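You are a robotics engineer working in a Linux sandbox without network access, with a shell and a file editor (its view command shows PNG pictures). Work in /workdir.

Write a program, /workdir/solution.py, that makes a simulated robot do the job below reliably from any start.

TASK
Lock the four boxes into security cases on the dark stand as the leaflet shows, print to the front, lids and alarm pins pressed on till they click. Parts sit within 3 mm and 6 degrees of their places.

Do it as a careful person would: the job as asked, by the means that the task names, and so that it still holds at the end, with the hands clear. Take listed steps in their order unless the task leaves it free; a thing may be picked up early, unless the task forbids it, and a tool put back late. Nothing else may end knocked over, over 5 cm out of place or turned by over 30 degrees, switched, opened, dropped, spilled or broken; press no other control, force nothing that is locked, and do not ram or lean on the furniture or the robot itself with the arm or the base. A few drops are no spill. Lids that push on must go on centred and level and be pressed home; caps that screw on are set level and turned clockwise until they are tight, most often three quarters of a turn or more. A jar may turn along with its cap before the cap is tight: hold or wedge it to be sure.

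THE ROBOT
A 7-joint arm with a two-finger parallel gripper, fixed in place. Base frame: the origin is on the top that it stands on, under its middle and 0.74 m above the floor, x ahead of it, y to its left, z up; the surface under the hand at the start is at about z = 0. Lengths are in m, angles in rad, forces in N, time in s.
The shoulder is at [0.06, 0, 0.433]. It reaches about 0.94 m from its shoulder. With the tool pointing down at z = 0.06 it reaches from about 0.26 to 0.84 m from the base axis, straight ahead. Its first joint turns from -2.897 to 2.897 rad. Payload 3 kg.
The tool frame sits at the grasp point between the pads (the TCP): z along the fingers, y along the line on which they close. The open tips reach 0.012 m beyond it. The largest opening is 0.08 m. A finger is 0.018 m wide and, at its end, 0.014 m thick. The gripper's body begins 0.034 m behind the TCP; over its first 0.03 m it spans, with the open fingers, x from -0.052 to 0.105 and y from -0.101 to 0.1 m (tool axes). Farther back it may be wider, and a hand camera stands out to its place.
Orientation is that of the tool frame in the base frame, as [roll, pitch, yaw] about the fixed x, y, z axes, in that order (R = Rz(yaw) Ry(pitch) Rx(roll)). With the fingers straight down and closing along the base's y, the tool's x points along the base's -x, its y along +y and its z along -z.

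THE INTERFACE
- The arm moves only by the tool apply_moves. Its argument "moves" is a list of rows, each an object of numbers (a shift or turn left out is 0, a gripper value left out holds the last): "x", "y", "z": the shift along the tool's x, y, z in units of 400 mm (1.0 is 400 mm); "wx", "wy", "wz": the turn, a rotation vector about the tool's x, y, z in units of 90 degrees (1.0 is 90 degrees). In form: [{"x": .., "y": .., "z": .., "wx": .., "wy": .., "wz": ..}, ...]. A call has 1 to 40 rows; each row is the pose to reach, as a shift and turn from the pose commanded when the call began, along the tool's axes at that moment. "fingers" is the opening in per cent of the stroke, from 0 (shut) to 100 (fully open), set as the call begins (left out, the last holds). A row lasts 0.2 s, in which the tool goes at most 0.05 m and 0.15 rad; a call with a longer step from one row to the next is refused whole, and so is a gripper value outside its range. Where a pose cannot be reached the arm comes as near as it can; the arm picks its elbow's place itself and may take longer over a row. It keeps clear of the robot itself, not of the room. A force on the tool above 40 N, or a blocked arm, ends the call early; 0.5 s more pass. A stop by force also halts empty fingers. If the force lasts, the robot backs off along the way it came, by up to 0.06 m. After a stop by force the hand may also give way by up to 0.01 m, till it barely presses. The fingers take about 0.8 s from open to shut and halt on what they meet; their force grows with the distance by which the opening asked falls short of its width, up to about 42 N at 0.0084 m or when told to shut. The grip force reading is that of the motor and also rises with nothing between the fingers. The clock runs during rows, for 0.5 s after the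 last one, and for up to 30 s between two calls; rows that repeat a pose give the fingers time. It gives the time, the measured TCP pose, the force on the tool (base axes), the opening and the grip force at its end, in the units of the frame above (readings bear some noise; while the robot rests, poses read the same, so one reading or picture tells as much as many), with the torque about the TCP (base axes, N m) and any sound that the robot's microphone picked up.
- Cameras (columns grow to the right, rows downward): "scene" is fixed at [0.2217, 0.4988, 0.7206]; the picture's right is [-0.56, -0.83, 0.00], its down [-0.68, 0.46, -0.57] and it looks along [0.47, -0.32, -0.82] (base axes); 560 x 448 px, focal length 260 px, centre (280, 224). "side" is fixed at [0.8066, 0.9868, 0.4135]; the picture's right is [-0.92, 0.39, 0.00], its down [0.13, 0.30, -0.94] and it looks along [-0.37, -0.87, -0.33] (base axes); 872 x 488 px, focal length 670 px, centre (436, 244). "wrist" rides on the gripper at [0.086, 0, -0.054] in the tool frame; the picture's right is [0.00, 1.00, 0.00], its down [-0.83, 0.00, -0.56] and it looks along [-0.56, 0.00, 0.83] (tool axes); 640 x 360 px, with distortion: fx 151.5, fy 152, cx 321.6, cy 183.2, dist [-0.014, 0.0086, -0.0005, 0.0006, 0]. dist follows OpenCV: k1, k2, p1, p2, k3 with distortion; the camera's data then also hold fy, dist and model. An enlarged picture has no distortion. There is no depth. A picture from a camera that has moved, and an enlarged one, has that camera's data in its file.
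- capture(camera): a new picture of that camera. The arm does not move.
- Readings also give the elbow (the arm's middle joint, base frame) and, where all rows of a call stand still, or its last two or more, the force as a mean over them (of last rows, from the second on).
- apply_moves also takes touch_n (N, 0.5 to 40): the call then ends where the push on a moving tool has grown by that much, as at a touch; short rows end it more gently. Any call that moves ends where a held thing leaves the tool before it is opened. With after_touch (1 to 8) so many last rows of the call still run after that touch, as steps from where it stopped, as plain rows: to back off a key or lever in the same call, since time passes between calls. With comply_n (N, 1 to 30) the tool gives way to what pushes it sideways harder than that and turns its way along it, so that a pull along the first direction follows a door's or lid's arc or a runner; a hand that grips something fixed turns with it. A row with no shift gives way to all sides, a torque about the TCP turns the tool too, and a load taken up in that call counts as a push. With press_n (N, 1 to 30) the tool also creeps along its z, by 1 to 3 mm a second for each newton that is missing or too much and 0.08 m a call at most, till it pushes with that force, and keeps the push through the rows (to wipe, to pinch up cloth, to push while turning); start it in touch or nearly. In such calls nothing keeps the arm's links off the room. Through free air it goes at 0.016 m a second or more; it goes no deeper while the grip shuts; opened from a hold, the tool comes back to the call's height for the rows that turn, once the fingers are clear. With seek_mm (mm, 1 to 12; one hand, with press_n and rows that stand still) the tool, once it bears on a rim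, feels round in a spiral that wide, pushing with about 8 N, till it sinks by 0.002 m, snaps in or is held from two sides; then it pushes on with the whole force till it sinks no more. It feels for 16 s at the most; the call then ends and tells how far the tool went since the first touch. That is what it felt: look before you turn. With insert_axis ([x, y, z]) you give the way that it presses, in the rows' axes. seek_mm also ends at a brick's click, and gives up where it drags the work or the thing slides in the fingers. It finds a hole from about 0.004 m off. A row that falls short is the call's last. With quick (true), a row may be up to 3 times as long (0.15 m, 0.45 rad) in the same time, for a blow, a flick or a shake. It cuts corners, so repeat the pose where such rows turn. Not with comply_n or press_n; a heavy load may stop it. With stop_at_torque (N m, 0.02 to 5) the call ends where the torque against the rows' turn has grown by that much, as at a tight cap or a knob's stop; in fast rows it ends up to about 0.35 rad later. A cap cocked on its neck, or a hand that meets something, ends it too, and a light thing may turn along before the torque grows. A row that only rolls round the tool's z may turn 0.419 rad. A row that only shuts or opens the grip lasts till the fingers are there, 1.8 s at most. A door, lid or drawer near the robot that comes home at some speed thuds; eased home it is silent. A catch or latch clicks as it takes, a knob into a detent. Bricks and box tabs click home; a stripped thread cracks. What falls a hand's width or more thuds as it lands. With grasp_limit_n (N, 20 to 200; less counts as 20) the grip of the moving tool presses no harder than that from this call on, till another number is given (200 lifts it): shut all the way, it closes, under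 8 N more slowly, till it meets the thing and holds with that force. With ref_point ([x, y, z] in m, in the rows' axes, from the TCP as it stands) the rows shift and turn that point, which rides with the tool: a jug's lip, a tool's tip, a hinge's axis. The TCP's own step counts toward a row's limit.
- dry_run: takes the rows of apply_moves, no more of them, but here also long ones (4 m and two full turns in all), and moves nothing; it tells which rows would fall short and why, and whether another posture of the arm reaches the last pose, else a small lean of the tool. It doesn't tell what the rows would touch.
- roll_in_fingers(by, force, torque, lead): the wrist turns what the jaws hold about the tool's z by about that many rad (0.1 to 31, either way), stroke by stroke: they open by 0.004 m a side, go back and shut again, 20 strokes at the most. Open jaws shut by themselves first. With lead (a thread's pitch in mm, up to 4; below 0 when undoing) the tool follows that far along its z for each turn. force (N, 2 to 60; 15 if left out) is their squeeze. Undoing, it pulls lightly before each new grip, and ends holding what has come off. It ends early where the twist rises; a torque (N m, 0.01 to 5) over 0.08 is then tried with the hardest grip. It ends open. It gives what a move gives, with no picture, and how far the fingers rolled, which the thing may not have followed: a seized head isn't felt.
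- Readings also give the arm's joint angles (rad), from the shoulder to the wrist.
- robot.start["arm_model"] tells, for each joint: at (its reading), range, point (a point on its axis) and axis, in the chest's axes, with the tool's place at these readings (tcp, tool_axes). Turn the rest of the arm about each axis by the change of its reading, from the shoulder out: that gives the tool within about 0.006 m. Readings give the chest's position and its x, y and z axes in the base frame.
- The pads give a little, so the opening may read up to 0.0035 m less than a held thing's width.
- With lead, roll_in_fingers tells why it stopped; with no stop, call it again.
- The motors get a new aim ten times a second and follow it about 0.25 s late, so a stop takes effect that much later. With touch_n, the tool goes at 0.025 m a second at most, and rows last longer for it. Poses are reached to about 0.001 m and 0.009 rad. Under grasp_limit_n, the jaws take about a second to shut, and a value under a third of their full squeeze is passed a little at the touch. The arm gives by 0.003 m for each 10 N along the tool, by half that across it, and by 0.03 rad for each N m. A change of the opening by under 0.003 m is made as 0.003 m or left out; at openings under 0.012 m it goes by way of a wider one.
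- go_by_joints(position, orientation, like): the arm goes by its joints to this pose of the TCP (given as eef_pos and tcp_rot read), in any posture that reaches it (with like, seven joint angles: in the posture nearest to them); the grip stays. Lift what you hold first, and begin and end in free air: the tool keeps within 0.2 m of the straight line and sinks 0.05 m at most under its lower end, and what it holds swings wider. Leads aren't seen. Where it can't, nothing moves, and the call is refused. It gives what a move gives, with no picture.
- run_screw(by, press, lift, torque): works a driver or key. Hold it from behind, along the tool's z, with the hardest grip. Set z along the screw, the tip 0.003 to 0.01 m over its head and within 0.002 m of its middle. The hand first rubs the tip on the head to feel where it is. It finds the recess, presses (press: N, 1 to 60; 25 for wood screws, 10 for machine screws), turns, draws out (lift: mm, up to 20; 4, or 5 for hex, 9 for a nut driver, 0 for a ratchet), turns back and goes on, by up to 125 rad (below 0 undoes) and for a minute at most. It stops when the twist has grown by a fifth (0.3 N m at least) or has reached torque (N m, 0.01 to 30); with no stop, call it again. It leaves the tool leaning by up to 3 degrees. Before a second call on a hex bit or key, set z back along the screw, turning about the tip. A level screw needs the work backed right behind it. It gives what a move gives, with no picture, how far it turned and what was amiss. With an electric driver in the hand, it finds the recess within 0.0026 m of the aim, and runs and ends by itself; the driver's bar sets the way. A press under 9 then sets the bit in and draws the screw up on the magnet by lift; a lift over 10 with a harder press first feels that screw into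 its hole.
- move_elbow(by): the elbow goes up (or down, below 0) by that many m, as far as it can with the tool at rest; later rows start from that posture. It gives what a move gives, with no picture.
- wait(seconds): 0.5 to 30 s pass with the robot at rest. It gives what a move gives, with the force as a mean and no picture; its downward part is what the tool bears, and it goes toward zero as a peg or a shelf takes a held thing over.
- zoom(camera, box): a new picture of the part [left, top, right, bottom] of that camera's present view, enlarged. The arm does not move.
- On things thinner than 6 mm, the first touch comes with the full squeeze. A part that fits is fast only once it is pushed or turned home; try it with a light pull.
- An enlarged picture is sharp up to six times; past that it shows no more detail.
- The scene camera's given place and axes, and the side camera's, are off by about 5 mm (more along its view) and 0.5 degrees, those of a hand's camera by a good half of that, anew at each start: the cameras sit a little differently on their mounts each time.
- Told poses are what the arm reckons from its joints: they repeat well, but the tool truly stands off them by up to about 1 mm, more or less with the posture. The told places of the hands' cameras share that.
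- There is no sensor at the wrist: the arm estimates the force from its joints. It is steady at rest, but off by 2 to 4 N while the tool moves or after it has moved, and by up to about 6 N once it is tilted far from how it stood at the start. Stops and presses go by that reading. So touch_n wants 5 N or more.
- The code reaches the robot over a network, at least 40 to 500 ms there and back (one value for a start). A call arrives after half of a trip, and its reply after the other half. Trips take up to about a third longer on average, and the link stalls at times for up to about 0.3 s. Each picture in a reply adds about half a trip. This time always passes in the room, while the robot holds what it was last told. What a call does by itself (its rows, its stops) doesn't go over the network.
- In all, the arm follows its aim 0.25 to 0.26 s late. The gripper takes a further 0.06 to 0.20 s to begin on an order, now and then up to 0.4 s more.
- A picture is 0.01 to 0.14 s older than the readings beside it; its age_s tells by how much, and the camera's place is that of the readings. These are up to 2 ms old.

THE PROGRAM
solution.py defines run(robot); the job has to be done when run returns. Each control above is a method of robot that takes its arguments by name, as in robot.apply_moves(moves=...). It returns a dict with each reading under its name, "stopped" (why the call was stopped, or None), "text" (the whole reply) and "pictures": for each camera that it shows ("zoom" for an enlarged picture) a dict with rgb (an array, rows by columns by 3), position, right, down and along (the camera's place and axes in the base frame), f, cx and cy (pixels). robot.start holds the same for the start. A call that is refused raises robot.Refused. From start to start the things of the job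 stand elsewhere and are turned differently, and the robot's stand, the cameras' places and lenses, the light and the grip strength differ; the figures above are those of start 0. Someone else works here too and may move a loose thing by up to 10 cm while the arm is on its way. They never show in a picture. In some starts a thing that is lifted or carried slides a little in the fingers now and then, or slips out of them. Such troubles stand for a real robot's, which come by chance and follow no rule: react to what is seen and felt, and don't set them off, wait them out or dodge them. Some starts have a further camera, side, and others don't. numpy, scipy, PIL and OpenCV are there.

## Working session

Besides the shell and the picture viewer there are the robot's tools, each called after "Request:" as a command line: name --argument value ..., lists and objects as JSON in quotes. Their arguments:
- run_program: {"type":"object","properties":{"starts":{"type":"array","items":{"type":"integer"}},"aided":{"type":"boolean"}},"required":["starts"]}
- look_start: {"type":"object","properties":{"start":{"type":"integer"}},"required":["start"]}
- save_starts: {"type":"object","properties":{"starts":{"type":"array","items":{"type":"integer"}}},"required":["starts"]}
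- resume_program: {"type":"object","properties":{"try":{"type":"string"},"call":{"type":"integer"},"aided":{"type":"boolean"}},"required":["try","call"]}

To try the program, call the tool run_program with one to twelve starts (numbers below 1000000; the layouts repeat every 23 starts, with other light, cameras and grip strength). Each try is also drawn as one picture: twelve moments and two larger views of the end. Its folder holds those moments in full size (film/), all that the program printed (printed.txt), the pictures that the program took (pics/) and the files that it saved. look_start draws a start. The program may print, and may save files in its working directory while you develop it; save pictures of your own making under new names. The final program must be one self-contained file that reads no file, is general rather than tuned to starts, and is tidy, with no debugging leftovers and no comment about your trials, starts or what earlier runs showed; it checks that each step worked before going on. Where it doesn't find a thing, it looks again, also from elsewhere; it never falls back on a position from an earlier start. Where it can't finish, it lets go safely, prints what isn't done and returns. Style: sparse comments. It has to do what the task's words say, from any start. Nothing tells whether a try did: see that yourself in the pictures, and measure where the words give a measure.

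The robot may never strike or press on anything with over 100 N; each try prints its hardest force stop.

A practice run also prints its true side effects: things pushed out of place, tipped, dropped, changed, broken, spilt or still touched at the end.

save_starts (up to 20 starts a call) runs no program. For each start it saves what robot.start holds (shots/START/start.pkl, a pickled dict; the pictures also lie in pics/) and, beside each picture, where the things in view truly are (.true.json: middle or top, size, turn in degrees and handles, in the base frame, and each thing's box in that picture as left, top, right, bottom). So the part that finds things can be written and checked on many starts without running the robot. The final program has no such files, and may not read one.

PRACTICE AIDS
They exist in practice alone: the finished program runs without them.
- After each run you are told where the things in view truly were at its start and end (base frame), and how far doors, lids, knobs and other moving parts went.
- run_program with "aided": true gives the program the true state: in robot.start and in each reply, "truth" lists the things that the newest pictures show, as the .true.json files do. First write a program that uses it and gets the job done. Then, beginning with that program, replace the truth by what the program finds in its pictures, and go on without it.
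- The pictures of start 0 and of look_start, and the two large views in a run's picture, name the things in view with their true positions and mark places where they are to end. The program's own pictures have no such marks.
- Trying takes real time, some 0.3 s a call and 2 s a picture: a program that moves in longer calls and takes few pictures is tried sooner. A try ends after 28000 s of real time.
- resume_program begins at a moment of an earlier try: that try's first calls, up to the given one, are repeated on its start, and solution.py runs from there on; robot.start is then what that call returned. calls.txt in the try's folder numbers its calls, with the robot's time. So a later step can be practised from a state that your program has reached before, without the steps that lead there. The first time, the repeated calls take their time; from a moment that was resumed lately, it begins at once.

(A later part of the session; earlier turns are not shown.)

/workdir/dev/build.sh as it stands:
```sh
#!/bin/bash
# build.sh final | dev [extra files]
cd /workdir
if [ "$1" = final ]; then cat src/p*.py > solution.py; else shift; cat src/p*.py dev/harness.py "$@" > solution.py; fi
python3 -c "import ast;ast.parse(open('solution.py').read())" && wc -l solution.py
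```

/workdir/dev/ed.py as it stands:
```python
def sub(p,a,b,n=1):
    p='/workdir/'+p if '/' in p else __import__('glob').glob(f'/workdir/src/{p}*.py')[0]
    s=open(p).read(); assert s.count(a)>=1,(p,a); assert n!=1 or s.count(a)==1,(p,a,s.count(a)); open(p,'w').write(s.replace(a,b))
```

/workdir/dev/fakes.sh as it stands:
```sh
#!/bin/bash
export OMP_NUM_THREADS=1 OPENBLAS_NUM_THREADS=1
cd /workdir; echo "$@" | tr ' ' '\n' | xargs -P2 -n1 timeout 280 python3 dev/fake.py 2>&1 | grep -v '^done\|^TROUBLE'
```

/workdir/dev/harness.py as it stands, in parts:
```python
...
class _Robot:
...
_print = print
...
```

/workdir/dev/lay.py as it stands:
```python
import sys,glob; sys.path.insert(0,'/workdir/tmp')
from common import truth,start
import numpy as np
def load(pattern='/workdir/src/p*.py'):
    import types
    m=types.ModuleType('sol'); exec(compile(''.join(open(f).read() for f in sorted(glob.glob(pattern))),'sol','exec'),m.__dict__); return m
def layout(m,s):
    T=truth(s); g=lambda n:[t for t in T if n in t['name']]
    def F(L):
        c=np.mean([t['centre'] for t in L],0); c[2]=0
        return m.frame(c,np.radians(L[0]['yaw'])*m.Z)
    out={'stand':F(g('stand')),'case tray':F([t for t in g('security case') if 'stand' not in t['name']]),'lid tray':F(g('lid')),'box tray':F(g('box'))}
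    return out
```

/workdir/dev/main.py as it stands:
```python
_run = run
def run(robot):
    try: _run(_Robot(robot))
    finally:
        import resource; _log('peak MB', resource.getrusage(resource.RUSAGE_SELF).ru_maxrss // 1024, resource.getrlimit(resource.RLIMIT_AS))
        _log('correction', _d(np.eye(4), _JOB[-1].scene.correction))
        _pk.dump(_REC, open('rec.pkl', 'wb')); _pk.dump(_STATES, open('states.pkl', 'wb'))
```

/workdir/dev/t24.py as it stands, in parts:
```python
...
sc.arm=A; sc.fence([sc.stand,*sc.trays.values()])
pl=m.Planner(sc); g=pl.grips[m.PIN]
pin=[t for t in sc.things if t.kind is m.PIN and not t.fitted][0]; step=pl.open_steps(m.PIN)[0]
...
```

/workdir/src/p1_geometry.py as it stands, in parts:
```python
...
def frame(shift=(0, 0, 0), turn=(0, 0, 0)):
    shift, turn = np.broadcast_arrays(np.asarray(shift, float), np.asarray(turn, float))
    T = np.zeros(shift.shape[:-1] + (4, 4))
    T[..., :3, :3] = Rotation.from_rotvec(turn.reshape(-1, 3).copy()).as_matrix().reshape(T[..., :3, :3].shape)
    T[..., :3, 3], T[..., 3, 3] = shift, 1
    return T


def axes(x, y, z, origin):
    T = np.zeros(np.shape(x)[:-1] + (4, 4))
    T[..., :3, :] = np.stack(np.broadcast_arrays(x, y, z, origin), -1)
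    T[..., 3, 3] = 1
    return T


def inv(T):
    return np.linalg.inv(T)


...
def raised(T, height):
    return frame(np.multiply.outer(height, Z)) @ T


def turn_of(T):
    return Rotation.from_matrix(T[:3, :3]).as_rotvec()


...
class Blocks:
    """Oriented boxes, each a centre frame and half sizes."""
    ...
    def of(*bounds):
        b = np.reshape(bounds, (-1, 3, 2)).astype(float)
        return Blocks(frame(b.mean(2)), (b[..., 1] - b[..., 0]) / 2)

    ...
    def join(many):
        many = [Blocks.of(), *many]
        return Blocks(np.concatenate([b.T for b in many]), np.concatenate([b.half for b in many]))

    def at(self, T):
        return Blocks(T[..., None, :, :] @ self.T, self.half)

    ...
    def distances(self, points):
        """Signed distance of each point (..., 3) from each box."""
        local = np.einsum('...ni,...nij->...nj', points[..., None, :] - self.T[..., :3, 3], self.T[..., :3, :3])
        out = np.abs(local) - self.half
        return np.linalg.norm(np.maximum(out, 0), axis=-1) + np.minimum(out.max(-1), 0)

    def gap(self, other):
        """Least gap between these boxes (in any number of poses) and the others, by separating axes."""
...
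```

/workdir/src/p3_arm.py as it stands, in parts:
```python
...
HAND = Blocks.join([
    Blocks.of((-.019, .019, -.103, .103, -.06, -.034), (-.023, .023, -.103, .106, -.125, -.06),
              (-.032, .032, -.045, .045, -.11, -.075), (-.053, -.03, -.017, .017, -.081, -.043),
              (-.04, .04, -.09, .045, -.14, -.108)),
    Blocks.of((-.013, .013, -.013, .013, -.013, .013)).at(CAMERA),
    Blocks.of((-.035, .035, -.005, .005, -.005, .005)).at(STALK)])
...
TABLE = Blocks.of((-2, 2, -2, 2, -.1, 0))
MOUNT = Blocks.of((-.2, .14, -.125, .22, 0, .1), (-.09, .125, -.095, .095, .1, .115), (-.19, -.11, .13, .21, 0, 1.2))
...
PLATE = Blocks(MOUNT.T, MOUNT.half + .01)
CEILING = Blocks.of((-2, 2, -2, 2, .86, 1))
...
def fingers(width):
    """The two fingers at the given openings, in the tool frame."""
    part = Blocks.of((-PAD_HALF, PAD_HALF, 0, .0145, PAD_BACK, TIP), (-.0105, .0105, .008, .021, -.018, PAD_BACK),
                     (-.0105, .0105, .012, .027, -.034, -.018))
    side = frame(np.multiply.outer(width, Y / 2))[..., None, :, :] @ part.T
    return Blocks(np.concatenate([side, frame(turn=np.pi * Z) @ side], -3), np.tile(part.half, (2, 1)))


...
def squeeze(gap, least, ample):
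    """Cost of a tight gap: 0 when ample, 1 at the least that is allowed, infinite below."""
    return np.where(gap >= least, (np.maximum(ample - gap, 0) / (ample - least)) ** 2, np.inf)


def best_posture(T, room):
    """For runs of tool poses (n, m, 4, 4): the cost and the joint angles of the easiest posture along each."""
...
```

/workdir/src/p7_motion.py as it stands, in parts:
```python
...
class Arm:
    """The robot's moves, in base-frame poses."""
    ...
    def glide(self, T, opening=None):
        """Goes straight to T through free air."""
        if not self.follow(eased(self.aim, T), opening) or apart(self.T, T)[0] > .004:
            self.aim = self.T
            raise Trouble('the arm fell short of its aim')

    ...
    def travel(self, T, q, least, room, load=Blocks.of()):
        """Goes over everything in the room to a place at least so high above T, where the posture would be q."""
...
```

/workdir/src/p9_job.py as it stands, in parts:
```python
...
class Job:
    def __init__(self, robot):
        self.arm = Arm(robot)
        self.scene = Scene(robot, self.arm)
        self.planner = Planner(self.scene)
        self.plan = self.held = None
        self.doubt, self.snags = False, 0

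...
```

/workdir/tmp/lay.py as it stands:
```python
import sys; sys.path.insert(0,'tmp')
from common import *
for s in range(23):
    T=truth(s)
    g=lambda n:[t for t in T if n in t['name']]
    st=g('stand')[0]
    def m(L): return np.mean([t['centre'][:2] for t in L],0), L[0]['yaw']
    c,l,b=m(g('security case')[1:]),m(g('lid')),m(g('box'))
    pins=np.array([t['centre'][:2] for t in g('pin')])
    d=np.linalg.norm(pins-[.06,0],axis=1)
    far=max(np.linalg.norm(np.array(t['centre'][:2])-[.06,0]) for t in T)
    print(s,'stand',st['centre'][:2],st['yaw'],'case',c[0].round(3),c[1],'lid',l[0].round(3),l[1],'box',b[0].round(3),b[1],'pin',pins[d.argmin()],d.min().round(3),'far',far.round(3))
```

View /workdir/tmp/a.png

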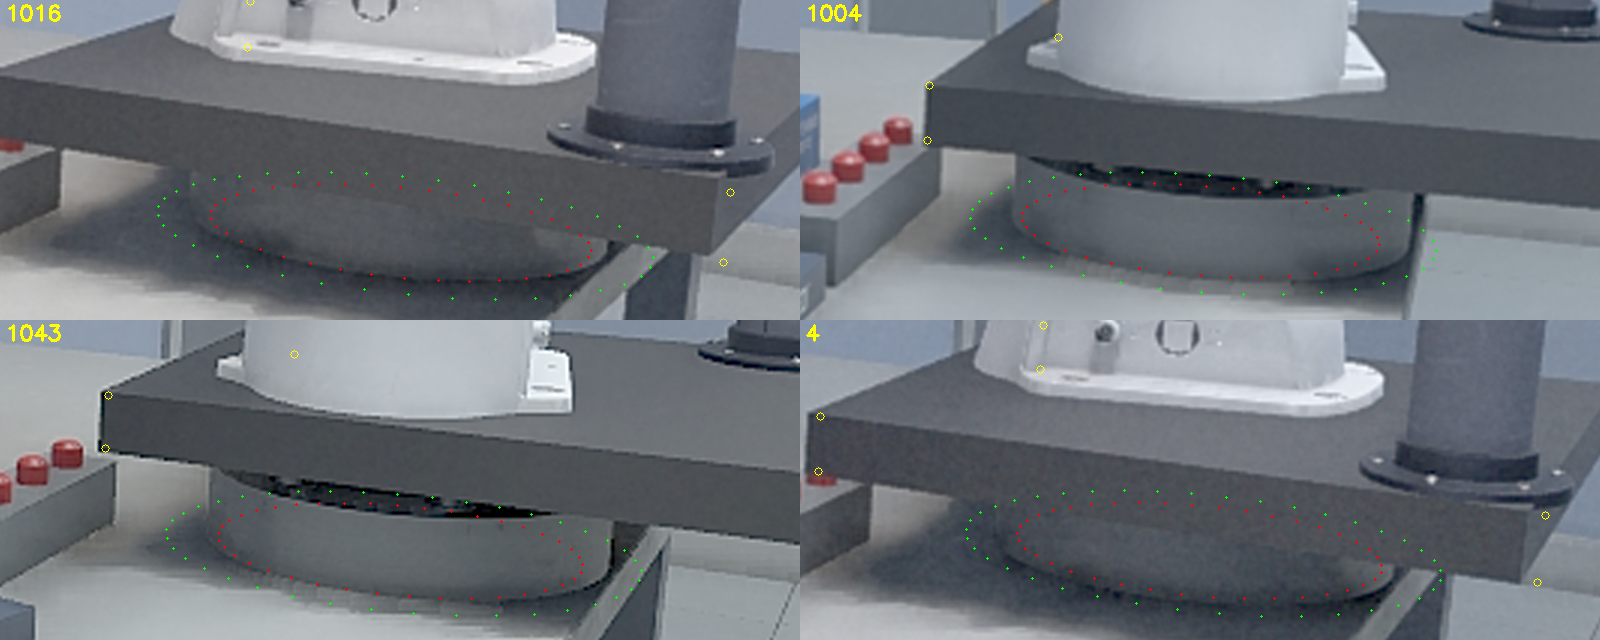

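```bash
cd /workdir/dev && python3 - <<'E'
from ed import sub
sub('p3','''MOUNT = Blocks.of((-.2, .14, -.125, .22, 0, .1), (-.09, .125, -.095, .095, .1, .115), (-.19, -.11, .13, .21, 0, 1.2))''',
'''MOUNT = Blocks.of((-.11, .11, -.11, .11, 0, .07), (-.2, .14, -.125, .22, .07, .1), (-.09, .125, -.095, .095, .1, .115),
                  (-.19, -.11, .13, .21, .1, 1.2))''')
sub('p8','if MOUNT.distances(c).min() > .02]','if MOUNT.distances(c).min() > .075]')
E
cat >> t24.py <<'E'
E
sed -i 's/^pl=m.Planner(sc)/m.PLATE=m.Blocks(m.MOUNT.T,m.MOUNT.half+float(sys.argv[2])); sc.fence([sc.stand,*sc.trays.values()])\npl=m.Planner(sc)/' t24.py; for i in .01 .006 .002; do echo == $i; python3 t24.py 027_start55 $i 2>&1 | grep -v "^   [0-9]" | cut -c1-150; done
```

```text
== .01
pin [ 105.71 -148.43   36.83] place [191.67 -61.99  92.  ]
take 0
put 16
hand ok 62
0 hand 62 arm 52 both 52
      0.02 z [-0.15  0.82 -0.56] x [-0.1   0.55  0.83] [-1.3   0.65 -0.01  2.65  0.09  0.82 -0.03]
      0.02 z [-0.15  0.82 -0.56] x [-0.1   0.55  0.83] [-1.3   0.65 -0.01  2.65  0.09  0.82 -0.03]
      0.02 z [-0.14  0.74 -0.66] x [-0.12  0.65  0.75] [-1.3   0.6  -0.    2.74  0.1   0.67 -0.03]
0.025 hand 0 arm 52 both 0
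0.035 hand 0 arm 52 both 0
0.05 hand 0 arm 52 both 0
0.07 hand 62 arm 52 both 52
      0.04 z [-0.15  0.82 -0.56] x [-0.1   0.55  0.83] [-1.3   0.65 -0.01  2.65  0.09  0.82 -0.03]
      0.04 z [-0.15  0.82 -0.56] x [-0.1   0.55  0.83] [-1.3   0.65 -0.01  2.65  0.09  0.82 -0.03]
      0.04 z [-0.08  0.83 -0.56] x [-0.05  0.56  0.83] [-1.35  0.65  0.    2.65  0.14  0.82 -0.03]
== .006
pin [ 105.71 -148.43   36.83] place [191.67 -61.99  92.  ]
take 14
put 16
hand ok 104
0 hand 104 arm 86 both 86
      0.01 z [-0.29  0.78 -0.56] x [-0.2   0.52  0.83] [-1.19  0.65 -0.04  2.65  0.01  0.82 -0.03]
      0.01 z [-0.29  0.78 -0.56] x [-0.2   0.52  0.83] [-1.19  0.65 -0.04  2.65  0.01  0.82 -0.03]
      0.01 z [-0.26  0.71 -0.66] x [-0.23  0.61  0.75] [-1.2   0.6  -0.03  2.74  0.    0.66 -0.03]
0.025 hand 34 arm 86 both 22
      0.02 z [-0.01  0.83 -0.56] x [-0.01  0.56  0.83] [-1.41  0.65  0.01  2.66  0.18  0.81 -0.03]
      0.02 z [-0.01  0.83 -0.56] x [-0.01  0.56  0.83] [-1.41  0.65  0.01  2.66  0.18  0.81 -0.03]
      0.03 z [-0.01  0.75 -0.66] x [-0.01  0.66  0.75] [-1.41  0.6   0.03  2.74  0.2   0.66 -0.03]
0.035 hand 34 arm 86 both 22
      0.03 z [-0.01  0.83 -0.56] x [-0.01  0.56  0.83] [-1.41  0.65  0.01  2.66  0.18  0.81 -0.03]
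      0.03 z [-0.01  0.83 -0.56] x [-0.01  0.56  0.83] [-1.41  0.65  0.01  2.66  0.18  0.81 -0.03]
      0.03 z [-0.01  0.75 -0.66] x [-0.01  0.66  0.75] [-1.41  0.6   0.03  2.74  0.2   0.66 -0.03]
0.05 hand 34 arm 86 both 22
      0.03 z [-0.01  0.83 -0.56] x [-0.01  0.56  0.83] [-1.41  0.65  0.01  2.66  0.18  0.81 -0.03]
      0.03 z [-0.01  0.83 -0.56] x [-0.01  0.56  0.83] [-1.41  0.65  0.01  2.66  0.18  0.81 -0.03]
      0.03 z [-0.01  0.75 -0.66] x [-0.01  0.66  0.75] [-1.41  0.6   0.03  2.74  0.2   0.66 -0.03]
0.07 hand 104 arm 86 both 86
      0.04 z [-0.29  0.78 -0.56] x [-0.2   0.52  0.83] [-1.19  0.65 -0.04  2.65  0.01  0.82 -0.03]
      0.04 z [-0.29  0.78 -0.56] x [-0.2   0.52  0.83] [-1.19  0.65 -0.04  2.65  0.01  0.82 -0.03]
      0.04 z [-0.22  0.8  -0.56] x [-0.15  0.54  0.83] [-1.25  0.65 -0.02  2.65  0.05  0.82 -0.03]
== .002
pin [ 105.71 -148.43   36.83] place [191.67 -61.99  92.  ]
take 16
put 16
hand ok 166
0 hand 166 arm 134 both 134
      0.01 z [-0.34  0.58 -0.74] x [ 0.38 -0.64 -0.67] [-1.02  0.56 -0.12  2.83 -0.02  0.49 -3.23]
      0.01 z [-0.34  0.58 -0.74] x [ 0.38 -0.64 -0.67] [-1.02  0.56 -0.12  2.83 -0.02  0.49 -3.23]
      0.01 z [-0.48  0.67 -0.56] x [-0.32  0.46  0.83] [-0.8   0.68 -0.22  2.66  0.09  0.8  -0.19]
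0.025 hand 106 arm 134 both 78
      0.02 z [-0.15  0.82 -0.56] x [-0.1   0.55  0.83] [-1.3   0.65 -0.01  2.65  0.09  0.82 -0.03]
      0.02 z [-0.15  0.82 -0.56] x [-0.1   0.55  0.83] [-1.3   0.65 -0.01  2.65  0.09  0.82 -0.03]
      0.02 z [-0.14  0.74 -0.66] x [-0.12  0.65  0.75] [-1.3   0.6  -0.    2.74  0.1   0.67 -0.03]
0.035 hand 106 arm 134 both 78
      0.02 z [-0.15  0.82 -0.56] x [-0.1   0.55  0.83] [-1.3   0.65 -0.01  2.65  0.09  0.82 -0.03]
      0.02 z [-0.15  0.82 -0.56] x [-0.1   0.55  0.83] [-1.3   0.65 -0.01  2.65  0.09  0.82 -0.03]
      0.02 z [-0.14  0.74 -0.66] x [-0.12  0.65  0.75] [-1.3   0.6  -0.    2.74  0.1   0.67 -0.03]
0.05 hand 106 arm 134 both 78
      0.03 z [-0.15  0.82 -0.56] x [-0.1   0.55  0.83] [-1.3   0.65 -0.01  2.65  0.09  0.82 -0.03]
      0.03 z [-0.15  0.82 -0.56] x [-0.1   0.55  0.83] [-1.3   0.65 -0.01  2.65  0.09  0.82 -0.03]
      0.03 z [-0.14  0.74 -0.66] x [-0.12  0.65  0.75] [-1.3   0.6  -0.    2.74  0.1   0.67 -0.03]
0.07 hand 166 arm 134 both 134
      0.04 z [-0.36  0.75 -0.56] x [-0.24  0.5   0.83] [-1.14  0.65 -0.05  2.65 -0.04  0.81 -0.03]
      0.04 z [-0.36  0.75 -0.56] x [-0.24  0.5   0.83] [-1.14  0.65 -0.05  2.65 -0.04  0.81 -0.03]
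      0.04 z [-0.42  0.71 -0.56] x [-0.28  0.48  0.83] [-1.09  0.65 -0.06  2.65 -0.08  0.81 -0.03]
```

```bash
cd /workdir && cat > dev/p9probe2.py <<'E'
def run(robot):
    robot = _Robot(robot); arm = Arm(robot)
    room = Blocks.join([TABLE.at(frame(.14 * Z)), PLATE, Blocks.of((.2, .6, -.6, -.2, 0, .27)), CEILING])
    for tilt, flip in ((.85, 0), (.85, 1), (.5, 0)):
        z = np.array([0, np.sin(tilt), -np.cos(tilt)]); x = np.array([0, np.cos(tilt), np.sin(tilt)]) * (1 - 2 * flip)
        T = axes(x, np.cross(z, x), z, np.array([.09, -.19, .2]))
        c, q = best_posture(raised(T, np.array([0, -.1]))[None], Blocks.join([PLATE]))
        if not np.isfinite(c[0]): _print('none', tilt, flip); continue
        arm.travel(T, q[0, 0], 0, room); arm.glide(T)
        for h in (.085, .055):
            for y in (-.15, -.148, -.146, -.144, -.142, -.14, -.135):
                G = T.copy(); G[:3, 3] = .106, y, h; A = G.copy(); A[1, 3] = -.19
                rows = [dict(zip(('x', 'y', 'z', 'wx', 'wy', 'wz'), np.r_[D[:3, 3] / .4, turn_of(D) / (np.pi / 2)].tolist())) for D in inv(arm.aim) @ np.array([A, G])]
                _print(tilt, flip, h, y, 'gap', round(float(fingers(arm.width).at(G).gap(MOUNT)) * 1e3, 1), round(float(HAND.at(G).gap(MOUNT)) * 1e3, 1), robot.r.dry_run(moves=rows)['text'][:110].replace('would fall short', ''))
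E
dev/build.sh dev dev/p9probe2.py; sed -i 's/arm = Arm(robot)$/arm = Arm(robot); arm.grip(.031)/' dev/p9probe2.py; dev/build.sh dev dev/p9probe2.py
```

```text
1945 solution.py
1945 solution.py
```

Request:
run_program --starts '[9]' --aided true

```text
start 9: the program ran to its end; ended at 60 s after 74 calls; force stops 0; side effects: none; picture: runs/028_start9/film.png
truly, at the start (base frame, m): security case stand middle [0.275, -0.022, 0.013], turned -143.0 degrees; tall security case middle [0.583, 0.155, 0.055], turned -136.0 degrees; face serum box middle [0.191, -0.269, 0.049], turned -135.0 degrees; tall security case middle [0.494, 0.068, 0.055], turned -136.0 degrees; face serum box middle [0.12, -0.339, 0.049], turned -135.0 degrees; wide security case middle [0.528, 0.213, 0.039], turned -136.0 degrees; whitening strips box middle [0.134, -0.212, 0.033], turned -135.0 degrees; wide security case middle [0.438, 0.125, 0.039], turned -136.0 degrees; whitening strips box middle [0.064, -0.283, 0.033], turned -135.0 degrees; short case lid middle [0.488, -0.12, 0.016], turned -136.0 degrees; alarm pin middle [0.0, -0.255, 0.03], turned -135.0 degrees; short case lid middle [0.398, -0.207, 0.016], turned -136.0 degrees; alarm pin middle [0.035, -0.219, 0.03], turned -135.0 degrees; long case lid middle [0.433, -0.062, 0.016], turned -136.0 degrees; alarm pin middle [0.071, -0.184, 0.03], turned -135.0 degrees; long case lid middle [0.343, -0.149, 0.016], turned -136.0 degrees
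truly, at the end (base frame, m): security case stand middle [0.275, -0.022, 0.013], turned -143.0 degrees; tall security case middle [0.583, 0.155, 0.055], turned -136.0 degrees; face serum box middle [0.191, -0.269, 0.049], turned -135.0 degrees; tall security case middle [0.494, 0.068, 0.055], turned -136.0 degrees; face serum box middle [0.12, -0.339, 0.049], turned -135.0 degrees; wide security case middle [0.528, 0.213, 0.039], turned -136.0 degrees; whitening strips box middle [0.134, -0.212, 0.033], turned -135.0 degrees; wide security case middle [0.438, 0.125, 0.039], turned -136.0 degrees; whitening strips box middle [0.064, -0.283, 0.033], turned -135.0 degrees; short case lid middle [0.488, -0.12, 0.016], turned -136.0 degrees; alarm pin middle [0.0, -0.255, 0.03], turned -135.0 degrees; short case lid middle [0.398, -0.207, 0.016], turned -136.0 degrees; alarm pin middle [0.035, -0.219, 0.03], turned -135.0 degrees; long case lid middle [0.433, -0.062, 0.016], turned -136.0 degrees; alarm pin middle [0.071, -0.184, 0.03], turned -135.0 degrees; long case lid middle [0.343, -0.149, 0.016], turned -136.0 degrees
row is in reach
0.85 0 0.055 -0.144 gap 14.8 32.0 every row is in reach
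0.85 0 0.055 -0.142 gap 13.5 30.0 every row is in reach
0.85 0 0.055 -0.14 gap 11.5 28.0 every row is in reach
0.85 0 0.055 -0.135 gap 7.4 23.0 every row is in reach
0.85 1 0.085 -0.15 gap 10.0 42.9 every row is in reach
0.85 1 0.085 -0.148 gap 8.0 41.4 every row is in reach
0.85 1 0.085 -0.146 gap 6.0 39.9 every row is in reach
0.85 1 0.085 -0.144 gap 4.0 38.4 every row is in reach
0.85 1 0.085 -0.142 gap 2.0 36.9 : row 2 (row 2: the arm would meet the robot's body; short by 0.005 m and 0.0 rad; no clear po
0.85 1 0.085 -0.14 gap 0.0 35.4 : row 2 (row 2: the arm would meet the robot's body; short by 0.006 m and 0.0 rad; no clear po
0.85 1 0.085 -0.135 gap -5.0 31.6 : row 2 (row 2: the arm would meet the robot's body; short by 0.011 m and 0.0 rad; no clear po
0.85 1 0.055 -0.15 gap 18.8 32.1 every row is in reach
0.85 1 0.055 -0.148 gap 17.4 30.6 every row is in reach
0.85 1 0.055 -0.146 gap 16.1 29.1 every row is in reach
0.85 1 0.055 -0.144 gap 14.8 27.6 every row is in reach
0.85 1 0.055 -0.142 gap 13.5 26.1 every row is in reach
0.85 1 0.055 -0.14 gap 11.5 24.6 every row is in reach
0.85 1 0.055 -0.135 gap 7.4 20.8 every row is in reach
0.5 0 0.085 -0.15 gap 11.3 32.8 every row is in reach
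0.5 0 0.085 -0.148 gap 9.3 31.9 every row is in reach
0.5 0 0.085 -0.146 gap 7.3 30.9 every row is in reach
0.5 0 0.085 -0.144 gap 5.3 29.9 every row is in reach
0.5 0 0.085 -0.142 gap 3.3 29.0 : row 2 (row 2: the arm would meet the robot's body; short by 0.005 m and 0.0 rad; no clear po
0.5 0 0.085 -0.14 gap 1.3 28.0 : row 2 (row 2: the arm would meet the robot's body; short by 0.006 m and 0.0 rad; no clear po
0.5 0 0.085 -0.135 gap -3.7 25.6 : row 2 (row 2: the arm would meet the robot's body; short by 0.011 m and 0.0 rad; no clear po
0.5 0 0.055 -0.15 gap 18.6 24.6 every row is in reach
0.5 0 0.055 -0.148 gap 16.9 22.6 every row is in reach
0.5 0 0.055 -0.146 gap 15.1 20.6 every row is in reach
0.5 0 0.055 -0.144 gap 13.4 18.6 : row 2 (row 2: the arm would meet the robot's body; short by 0.006 m and 0.0 rad; no clear po
0.5 0 0.055 -0.142 gap 11.6 16.6 : row 2 (row 2: the arm would meet the robot's body; short by 0.008 m and 0.0 rad; no clear po
0.5 0 0.055 -0.14 gap 9.9 14.6 : row 2 (row 2: the arm would meet the robot's body; short by 0.009 m and 0.0 rad; no clear po
0.5 0 0.055 -0.135 gap 5.5 9.6 : row 2 (row 2: the arm would meet the robot's body; short by 0.014 m and 0.0 rad; no clear po
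```

```bash
cd /workdir/dev && python3 - <<'E'
from ed import sub
sub('p3','PLATE = Blocks(MOUNT.T, MOUNT.half + .01)','PLATE = Blocks(MOUNT.T, MOUNT.half + .005)')
sub('p4','''    return squeeze(body, .003, .012) + .3 * squeeze(tips, .0008, .0015)''','''    return squeeze(body, .003, .012) + .3 * squeeze(tips, .0008, .0015) + .5 * squeeze(HAND.at(T).gap(PLATE), .016, .025)''')
E
cd .. && sed -i 's/timeout 280/timeout 560/' dev/fakes.sh && dev/build.sh dev dev/main.py && (dev/fakes.sh 9 13 18 17 4 7 > tmp/fk.txt 2>&1 &) ; sleep 560; cat tmp/fk.txt
```

```text
1938 solution.py
   unreachable row [0.434 0.191 0.241]
13  robot s 445 cpu 183 swings 38 0.93 1.10 0.08A 0.24A 0.01 0.01 0.28 0.41 1.31 0.74 0.03 0.03 0.64 0.64 2.03 0.68 0.96 1.04
   unreachable row [ 0.083 -0.263  0.162]
9  robot s 528 cpu 296 swings 47 2.07 1.07 0.95 1.19A 0.47A 0.68 0.12 0.97 0.78 2.51 2.08 1.25 0.27 1.51 1.11 2.27 1.53 1.46 0.79
   unreachable row [0.443 0.184 0.241]
18  robot s 417 cpu 174 swings 36 0.93 1.10 0.08A 0.01 0.01 0.28 0.41 1.30 0.74 0.40 0.04 0.64 0.64 2.03 0.62 0.81 1.04
17  robot s 421 cpu 117 swings 38 1.66 1.13 0.13A 0.27A 0.73 0.04 0.30 0.08 0.39 1.48 0.18 0.05 0.66 0.66 1.37 0.82 0.35 0.20
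4  robot s 397 cpu 117 swings 36 1.76 1.13 0.13A 0.73 0.04 0.31 0.10 0.39 1.48 0.08 0.05 0.66 0.66 1.38 0.82 0.35 0.22
7  robot s 424 cpu 119 swings 38 1.76 1.13 0.14A 1.58A 0.64 0.03 0.28 0.07 0.38 1.44 1.58 0.07 0.66 0.66 1.21 0.68 0.35 0.15
```

```bash
cd /workdir; ls; ls src dev; wc -l src/*.py solution.py; cat dev/build.sh; cat dev/main.py; cat dev/harness.py | head -80
```

```text
bak
dev
pics
runs
shots
solution.py
src
start0
tmp
dev:
P1.pkl
aided.py
build.sh
bx.py
cal.py
dd.py
dims.py
drops.py
dsheet.py
ed.py
fake.py
fakes.sh
geo.py
h1.py
h2.py
h3.py
harness.py
lay.py
lg.sh
lidtest.py
m1.py
m2.py
m3.py
m4.py
m5.py
main.py
p9probe.py
p9probe2.py
pics.py
pk.py
plan_test.py
pn.py
probe.py
rehunt.py
rooms.py
s1.py
s2.py
sc.py
show.py
st.py
sum.sh
t10.py
t11.py
t12.py
t13.py
t14.py
t15.py
t16.py
t17.py
t18.py
t19.py
t20.py
t21.py
t22.py
t23.py
t24.py
t9.py
tests.py
v1.py
v2.py
v3.py
view.py
w2.py
wall.py

src:
p1_geometry.py
p2_things.py
p3_arm.py
p4_grips.py
p5_sight.py
p6_hunt.py
p7_motion.py
p8_scene.py
p9_job.py
   130 src/p1_geometry.py
   171 src/p2_things.py
   135 src/p3_arm.py
    90 src/p4_grips.py
   174 src/p5_sight.py
   173 src/p6_hunt.py
   182 src/p7_motion.py
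   328 src/p8_scene.py
   441 src/p9_job.py
  1938 solution.py
  3762 total
#!/bin/bash
# build.sh final | dev [extra files]
cd /workdir
if [ "$1" = final ]; then cat src/p*.py > solution.py; else shift; cat src/p*.py dev/harness.py "$@" > solution.py; fi
python3 -c "import ast;ast.parse(open('solution.py').read())" && wc -l solution.py
_run = run
def run(robot):
    try: _run(_Robot(robot))
    finally:
        import resource; _log('peak MB', resource.getrusage(resource.RUSAGE_SELF).ru_maxrss // 1024, resource.getrlimit(resource.RLIMIT_AS))
        _log('correction', _d(np.eye(4), _JOB[-1].scene.correction))
        _pk.dump(_REC, open('rec.pkl', 'wb')); _pk.dump(_STATES, open('states.pkl', 'wb'))


# ======== development harness
import pickle as _pk, time as _time
_LOG = open('log.txt', 'w'); _REC = []; _Z = [0]
np.set_printoptions(suppress=True, linewidth=200)
def _log(*a):
    print(*a, file=_LOG); _LOG.flush()
def _d(A, B):
    D = inv(A) @ B
    return np.r_[D[:3, 3] * 1e3, turn_of(D) * 1e3].round(1)
def _w(A, B):
    return np.r_[(B - A)[:3, 3] * 1e3, turn_of(B @ inv(A)) * 1e3].round(1)
class _Robot:
    def __init__(s, r): s.r = r; s.start = r.start; s.Refused = r.Refused; s.n = 0; s.last = r.start; s.truth = r.start.get('truth')
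    def __getattr__(s, name):
        def call(**kw):
            s.n += 1
            try: rep = getattr(s.r, name)(**kw)
            except s.r.Refused as e:
                _log(f'  #{s.n} {name} REFUSED', e); raise
            if name == 'zoom':
                _Z[0] += 1; s.truth = rep.get('truth')
                rep['pictures']['zoom']['index'] = _Z[0]
            elif 'time_s' in rep:
                s.last = rep
                extra = [l for l in rep['text'].split('\n') if l.split(':')[0] not in ('time_s', 'eef_pos', 'tcp_rot', 'wrist_force', 'ft_torque', 'grip_width', 'gripper_force', 'joint angles', 'elbow', 'chest position', 'chest axes', 'mean force', 'stopped') and not l.startswith(('joints allow', 'stops so far', 'hardest press'))]
                if extra or rep['stopped']: _log(f'  #{s.n} EXTRA', rep['stopped'], extra)
            return rep
        return call
_follow, _swing, _locate, _vinit = Arm.follow, Arm.swing, locate, View.__init__
def _f(self, poses, opening=None, **o):
    ok = None
    try:
        ok = _follow(self, poses, opening, **o)
        return ok
    finally:
        _log(f'  #{self.robot.n} t{self.robot.last["time_s"]:.0f} n{len(poses)} z{poses[-1][2,3]*1e3:.1f}', '' if opening is None else f'o{opening*1e3:.0f}', '' if ok else 'FAIL', _w(poses[-1], self.T), 'F', self.force.round(0), f'w{self.width*1e3:.1f}', *o.values())
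def _s(self, q):
    try: _swing(self, q)
    finally: _log(f'  #{self.robot.n} t{self.robot.last["time_s"]:.0f} swing', (self.T[:3,3]*1e3).round(), q.round(1), 'dq', np.abs(q - self.q).max().round(2), f'w{self.width*1e3:.1f}')
def _vi(self, picture, correction=np.eye(4), hand=Blocks.of()):
    _vinit(self, picture, correction, hand); self.index = picture.get('index'); self.correction = correction
def locate(view, kind, T, spread, hiders, pivot=None):
    R, score = _locate(view, kind, T, spread, hiders, pivot)
    if spread[1] == .0012: return R, score
    P = T if pivot is None else pivot
    _log(f'  see[{view.index}] {kind.name} {score:.2f}', _d(P, R @ inv(T) @ P), f'f{view.f:.0f}', (R[:3, 3]*1e3).round(1), round(np.degrees(yaw_of(R)), 1))
    _REC.append(dict(index=view.index, correction=view.correction, kind=kind.name, T=T, R=R, score=score, spread=spread, hiders=(hiders.T, hiders.half), pivot=pivot, edges=kind.edges, solids=(kind.solids.T, kind.solids.half), rounds=kind.rounds))
    return R, score
Arm.follow, Arm.swing, View.__init__ = _f, _s, _vi
def _wrap(cls, name, fmt):
    old = getattr(cls, name)
    def new(self, *a, **k):
        t0 = _time.process_time(); _log(f'{name}', fmt(self, *a, **k)); r = old(self, *a, **k); dt = _time.process_time() - t0
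        if dt > 2: _log(f'  ({name} cpu {dt:.1f})')
        return r
    setattr(cls, name, new)
_wrap(Job, 'pick', lambda s, p: f'{p.part.kind.name} cost {p.cost:.2f} tcp {(p.grip[:3, 3] * 1e3).round()} x {p.grip[:3, 0].round(2)}' + ('' if p.step.final else f' ASIDE up {p.step.home()[2, :3].round(1)} at {(p.step.home()[:3, 3] * 1e3).round()}'))
_fh = Scene.find_held
def _find_held(self, view, part, trust):
    T, P, acc, got = part.T, self.arm.T, self.accept, []
    self.accept = lambda t, R, s: got.append((R, s)) or acc(t, R, s)
    try: ok = _fh(self, view, part, trust)
    finally: del self.accept
    R, score = got[0]; kind = part.kind; hiders = self.hiders(view, part)
    _log(f'  held[{view.index}] {kind.name} {score:.2f}', _d(P, R @ inv(T) @ P), ok)
    _REC.append(dict(index=view.index, correction=view.correction, kind=kind.name, T=T, R=R, score=score, spread=(.011, .0006, .011, .012, .28, .012), hiders=(hiders.T, hiders.half), pivot=P, edges=kind.edges, solids=(kind.solids.T, kind.solids.half), rounds=kind.rounds))
    return ok
Scene.find_held = _find_held
_wrap(Job, 'slide', lambda s, p: f'{_d(p.part.T, p.step.home())} cost {p.cost:.2f}')
_wrap(Job, 'put', lambda s, *a: '')
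_wrap(Scene, 'review', lambda s, *a: '')
_wrap(Planner, 'regrasp', lambda s, p, *a: f'{p.kind.name} direct {a[1].cost if len(a) > 1 else None}')
_wrap(Job, 'push_home', lambda s, p, *a: p.kind.name)
_wrap(Scene, 'search_round', lambda s, p, c, *a: f'{p.kind.name} {(c * 1e3).round()}')
_hunt = hunt; _HUNTS = []
def hunt(clues, kind, solids, centre, radius, ceiling, guesses):
    t0 = _time.process_time(); T, score = _hunt(clues, kind, solids, centre, radius, ceiling, guesses)
    _log(f'  HUNT {[c.view.index for c in clues]} {kind.name} {score:.2f} at', (place(T, kind.hull.T[0, :3, 3]) * 1e3).round(), 'up', T[2, :3].round(2), f'ceil {ceiling:.3f} cpu {_time.process_time() - t0:.0f}')
```

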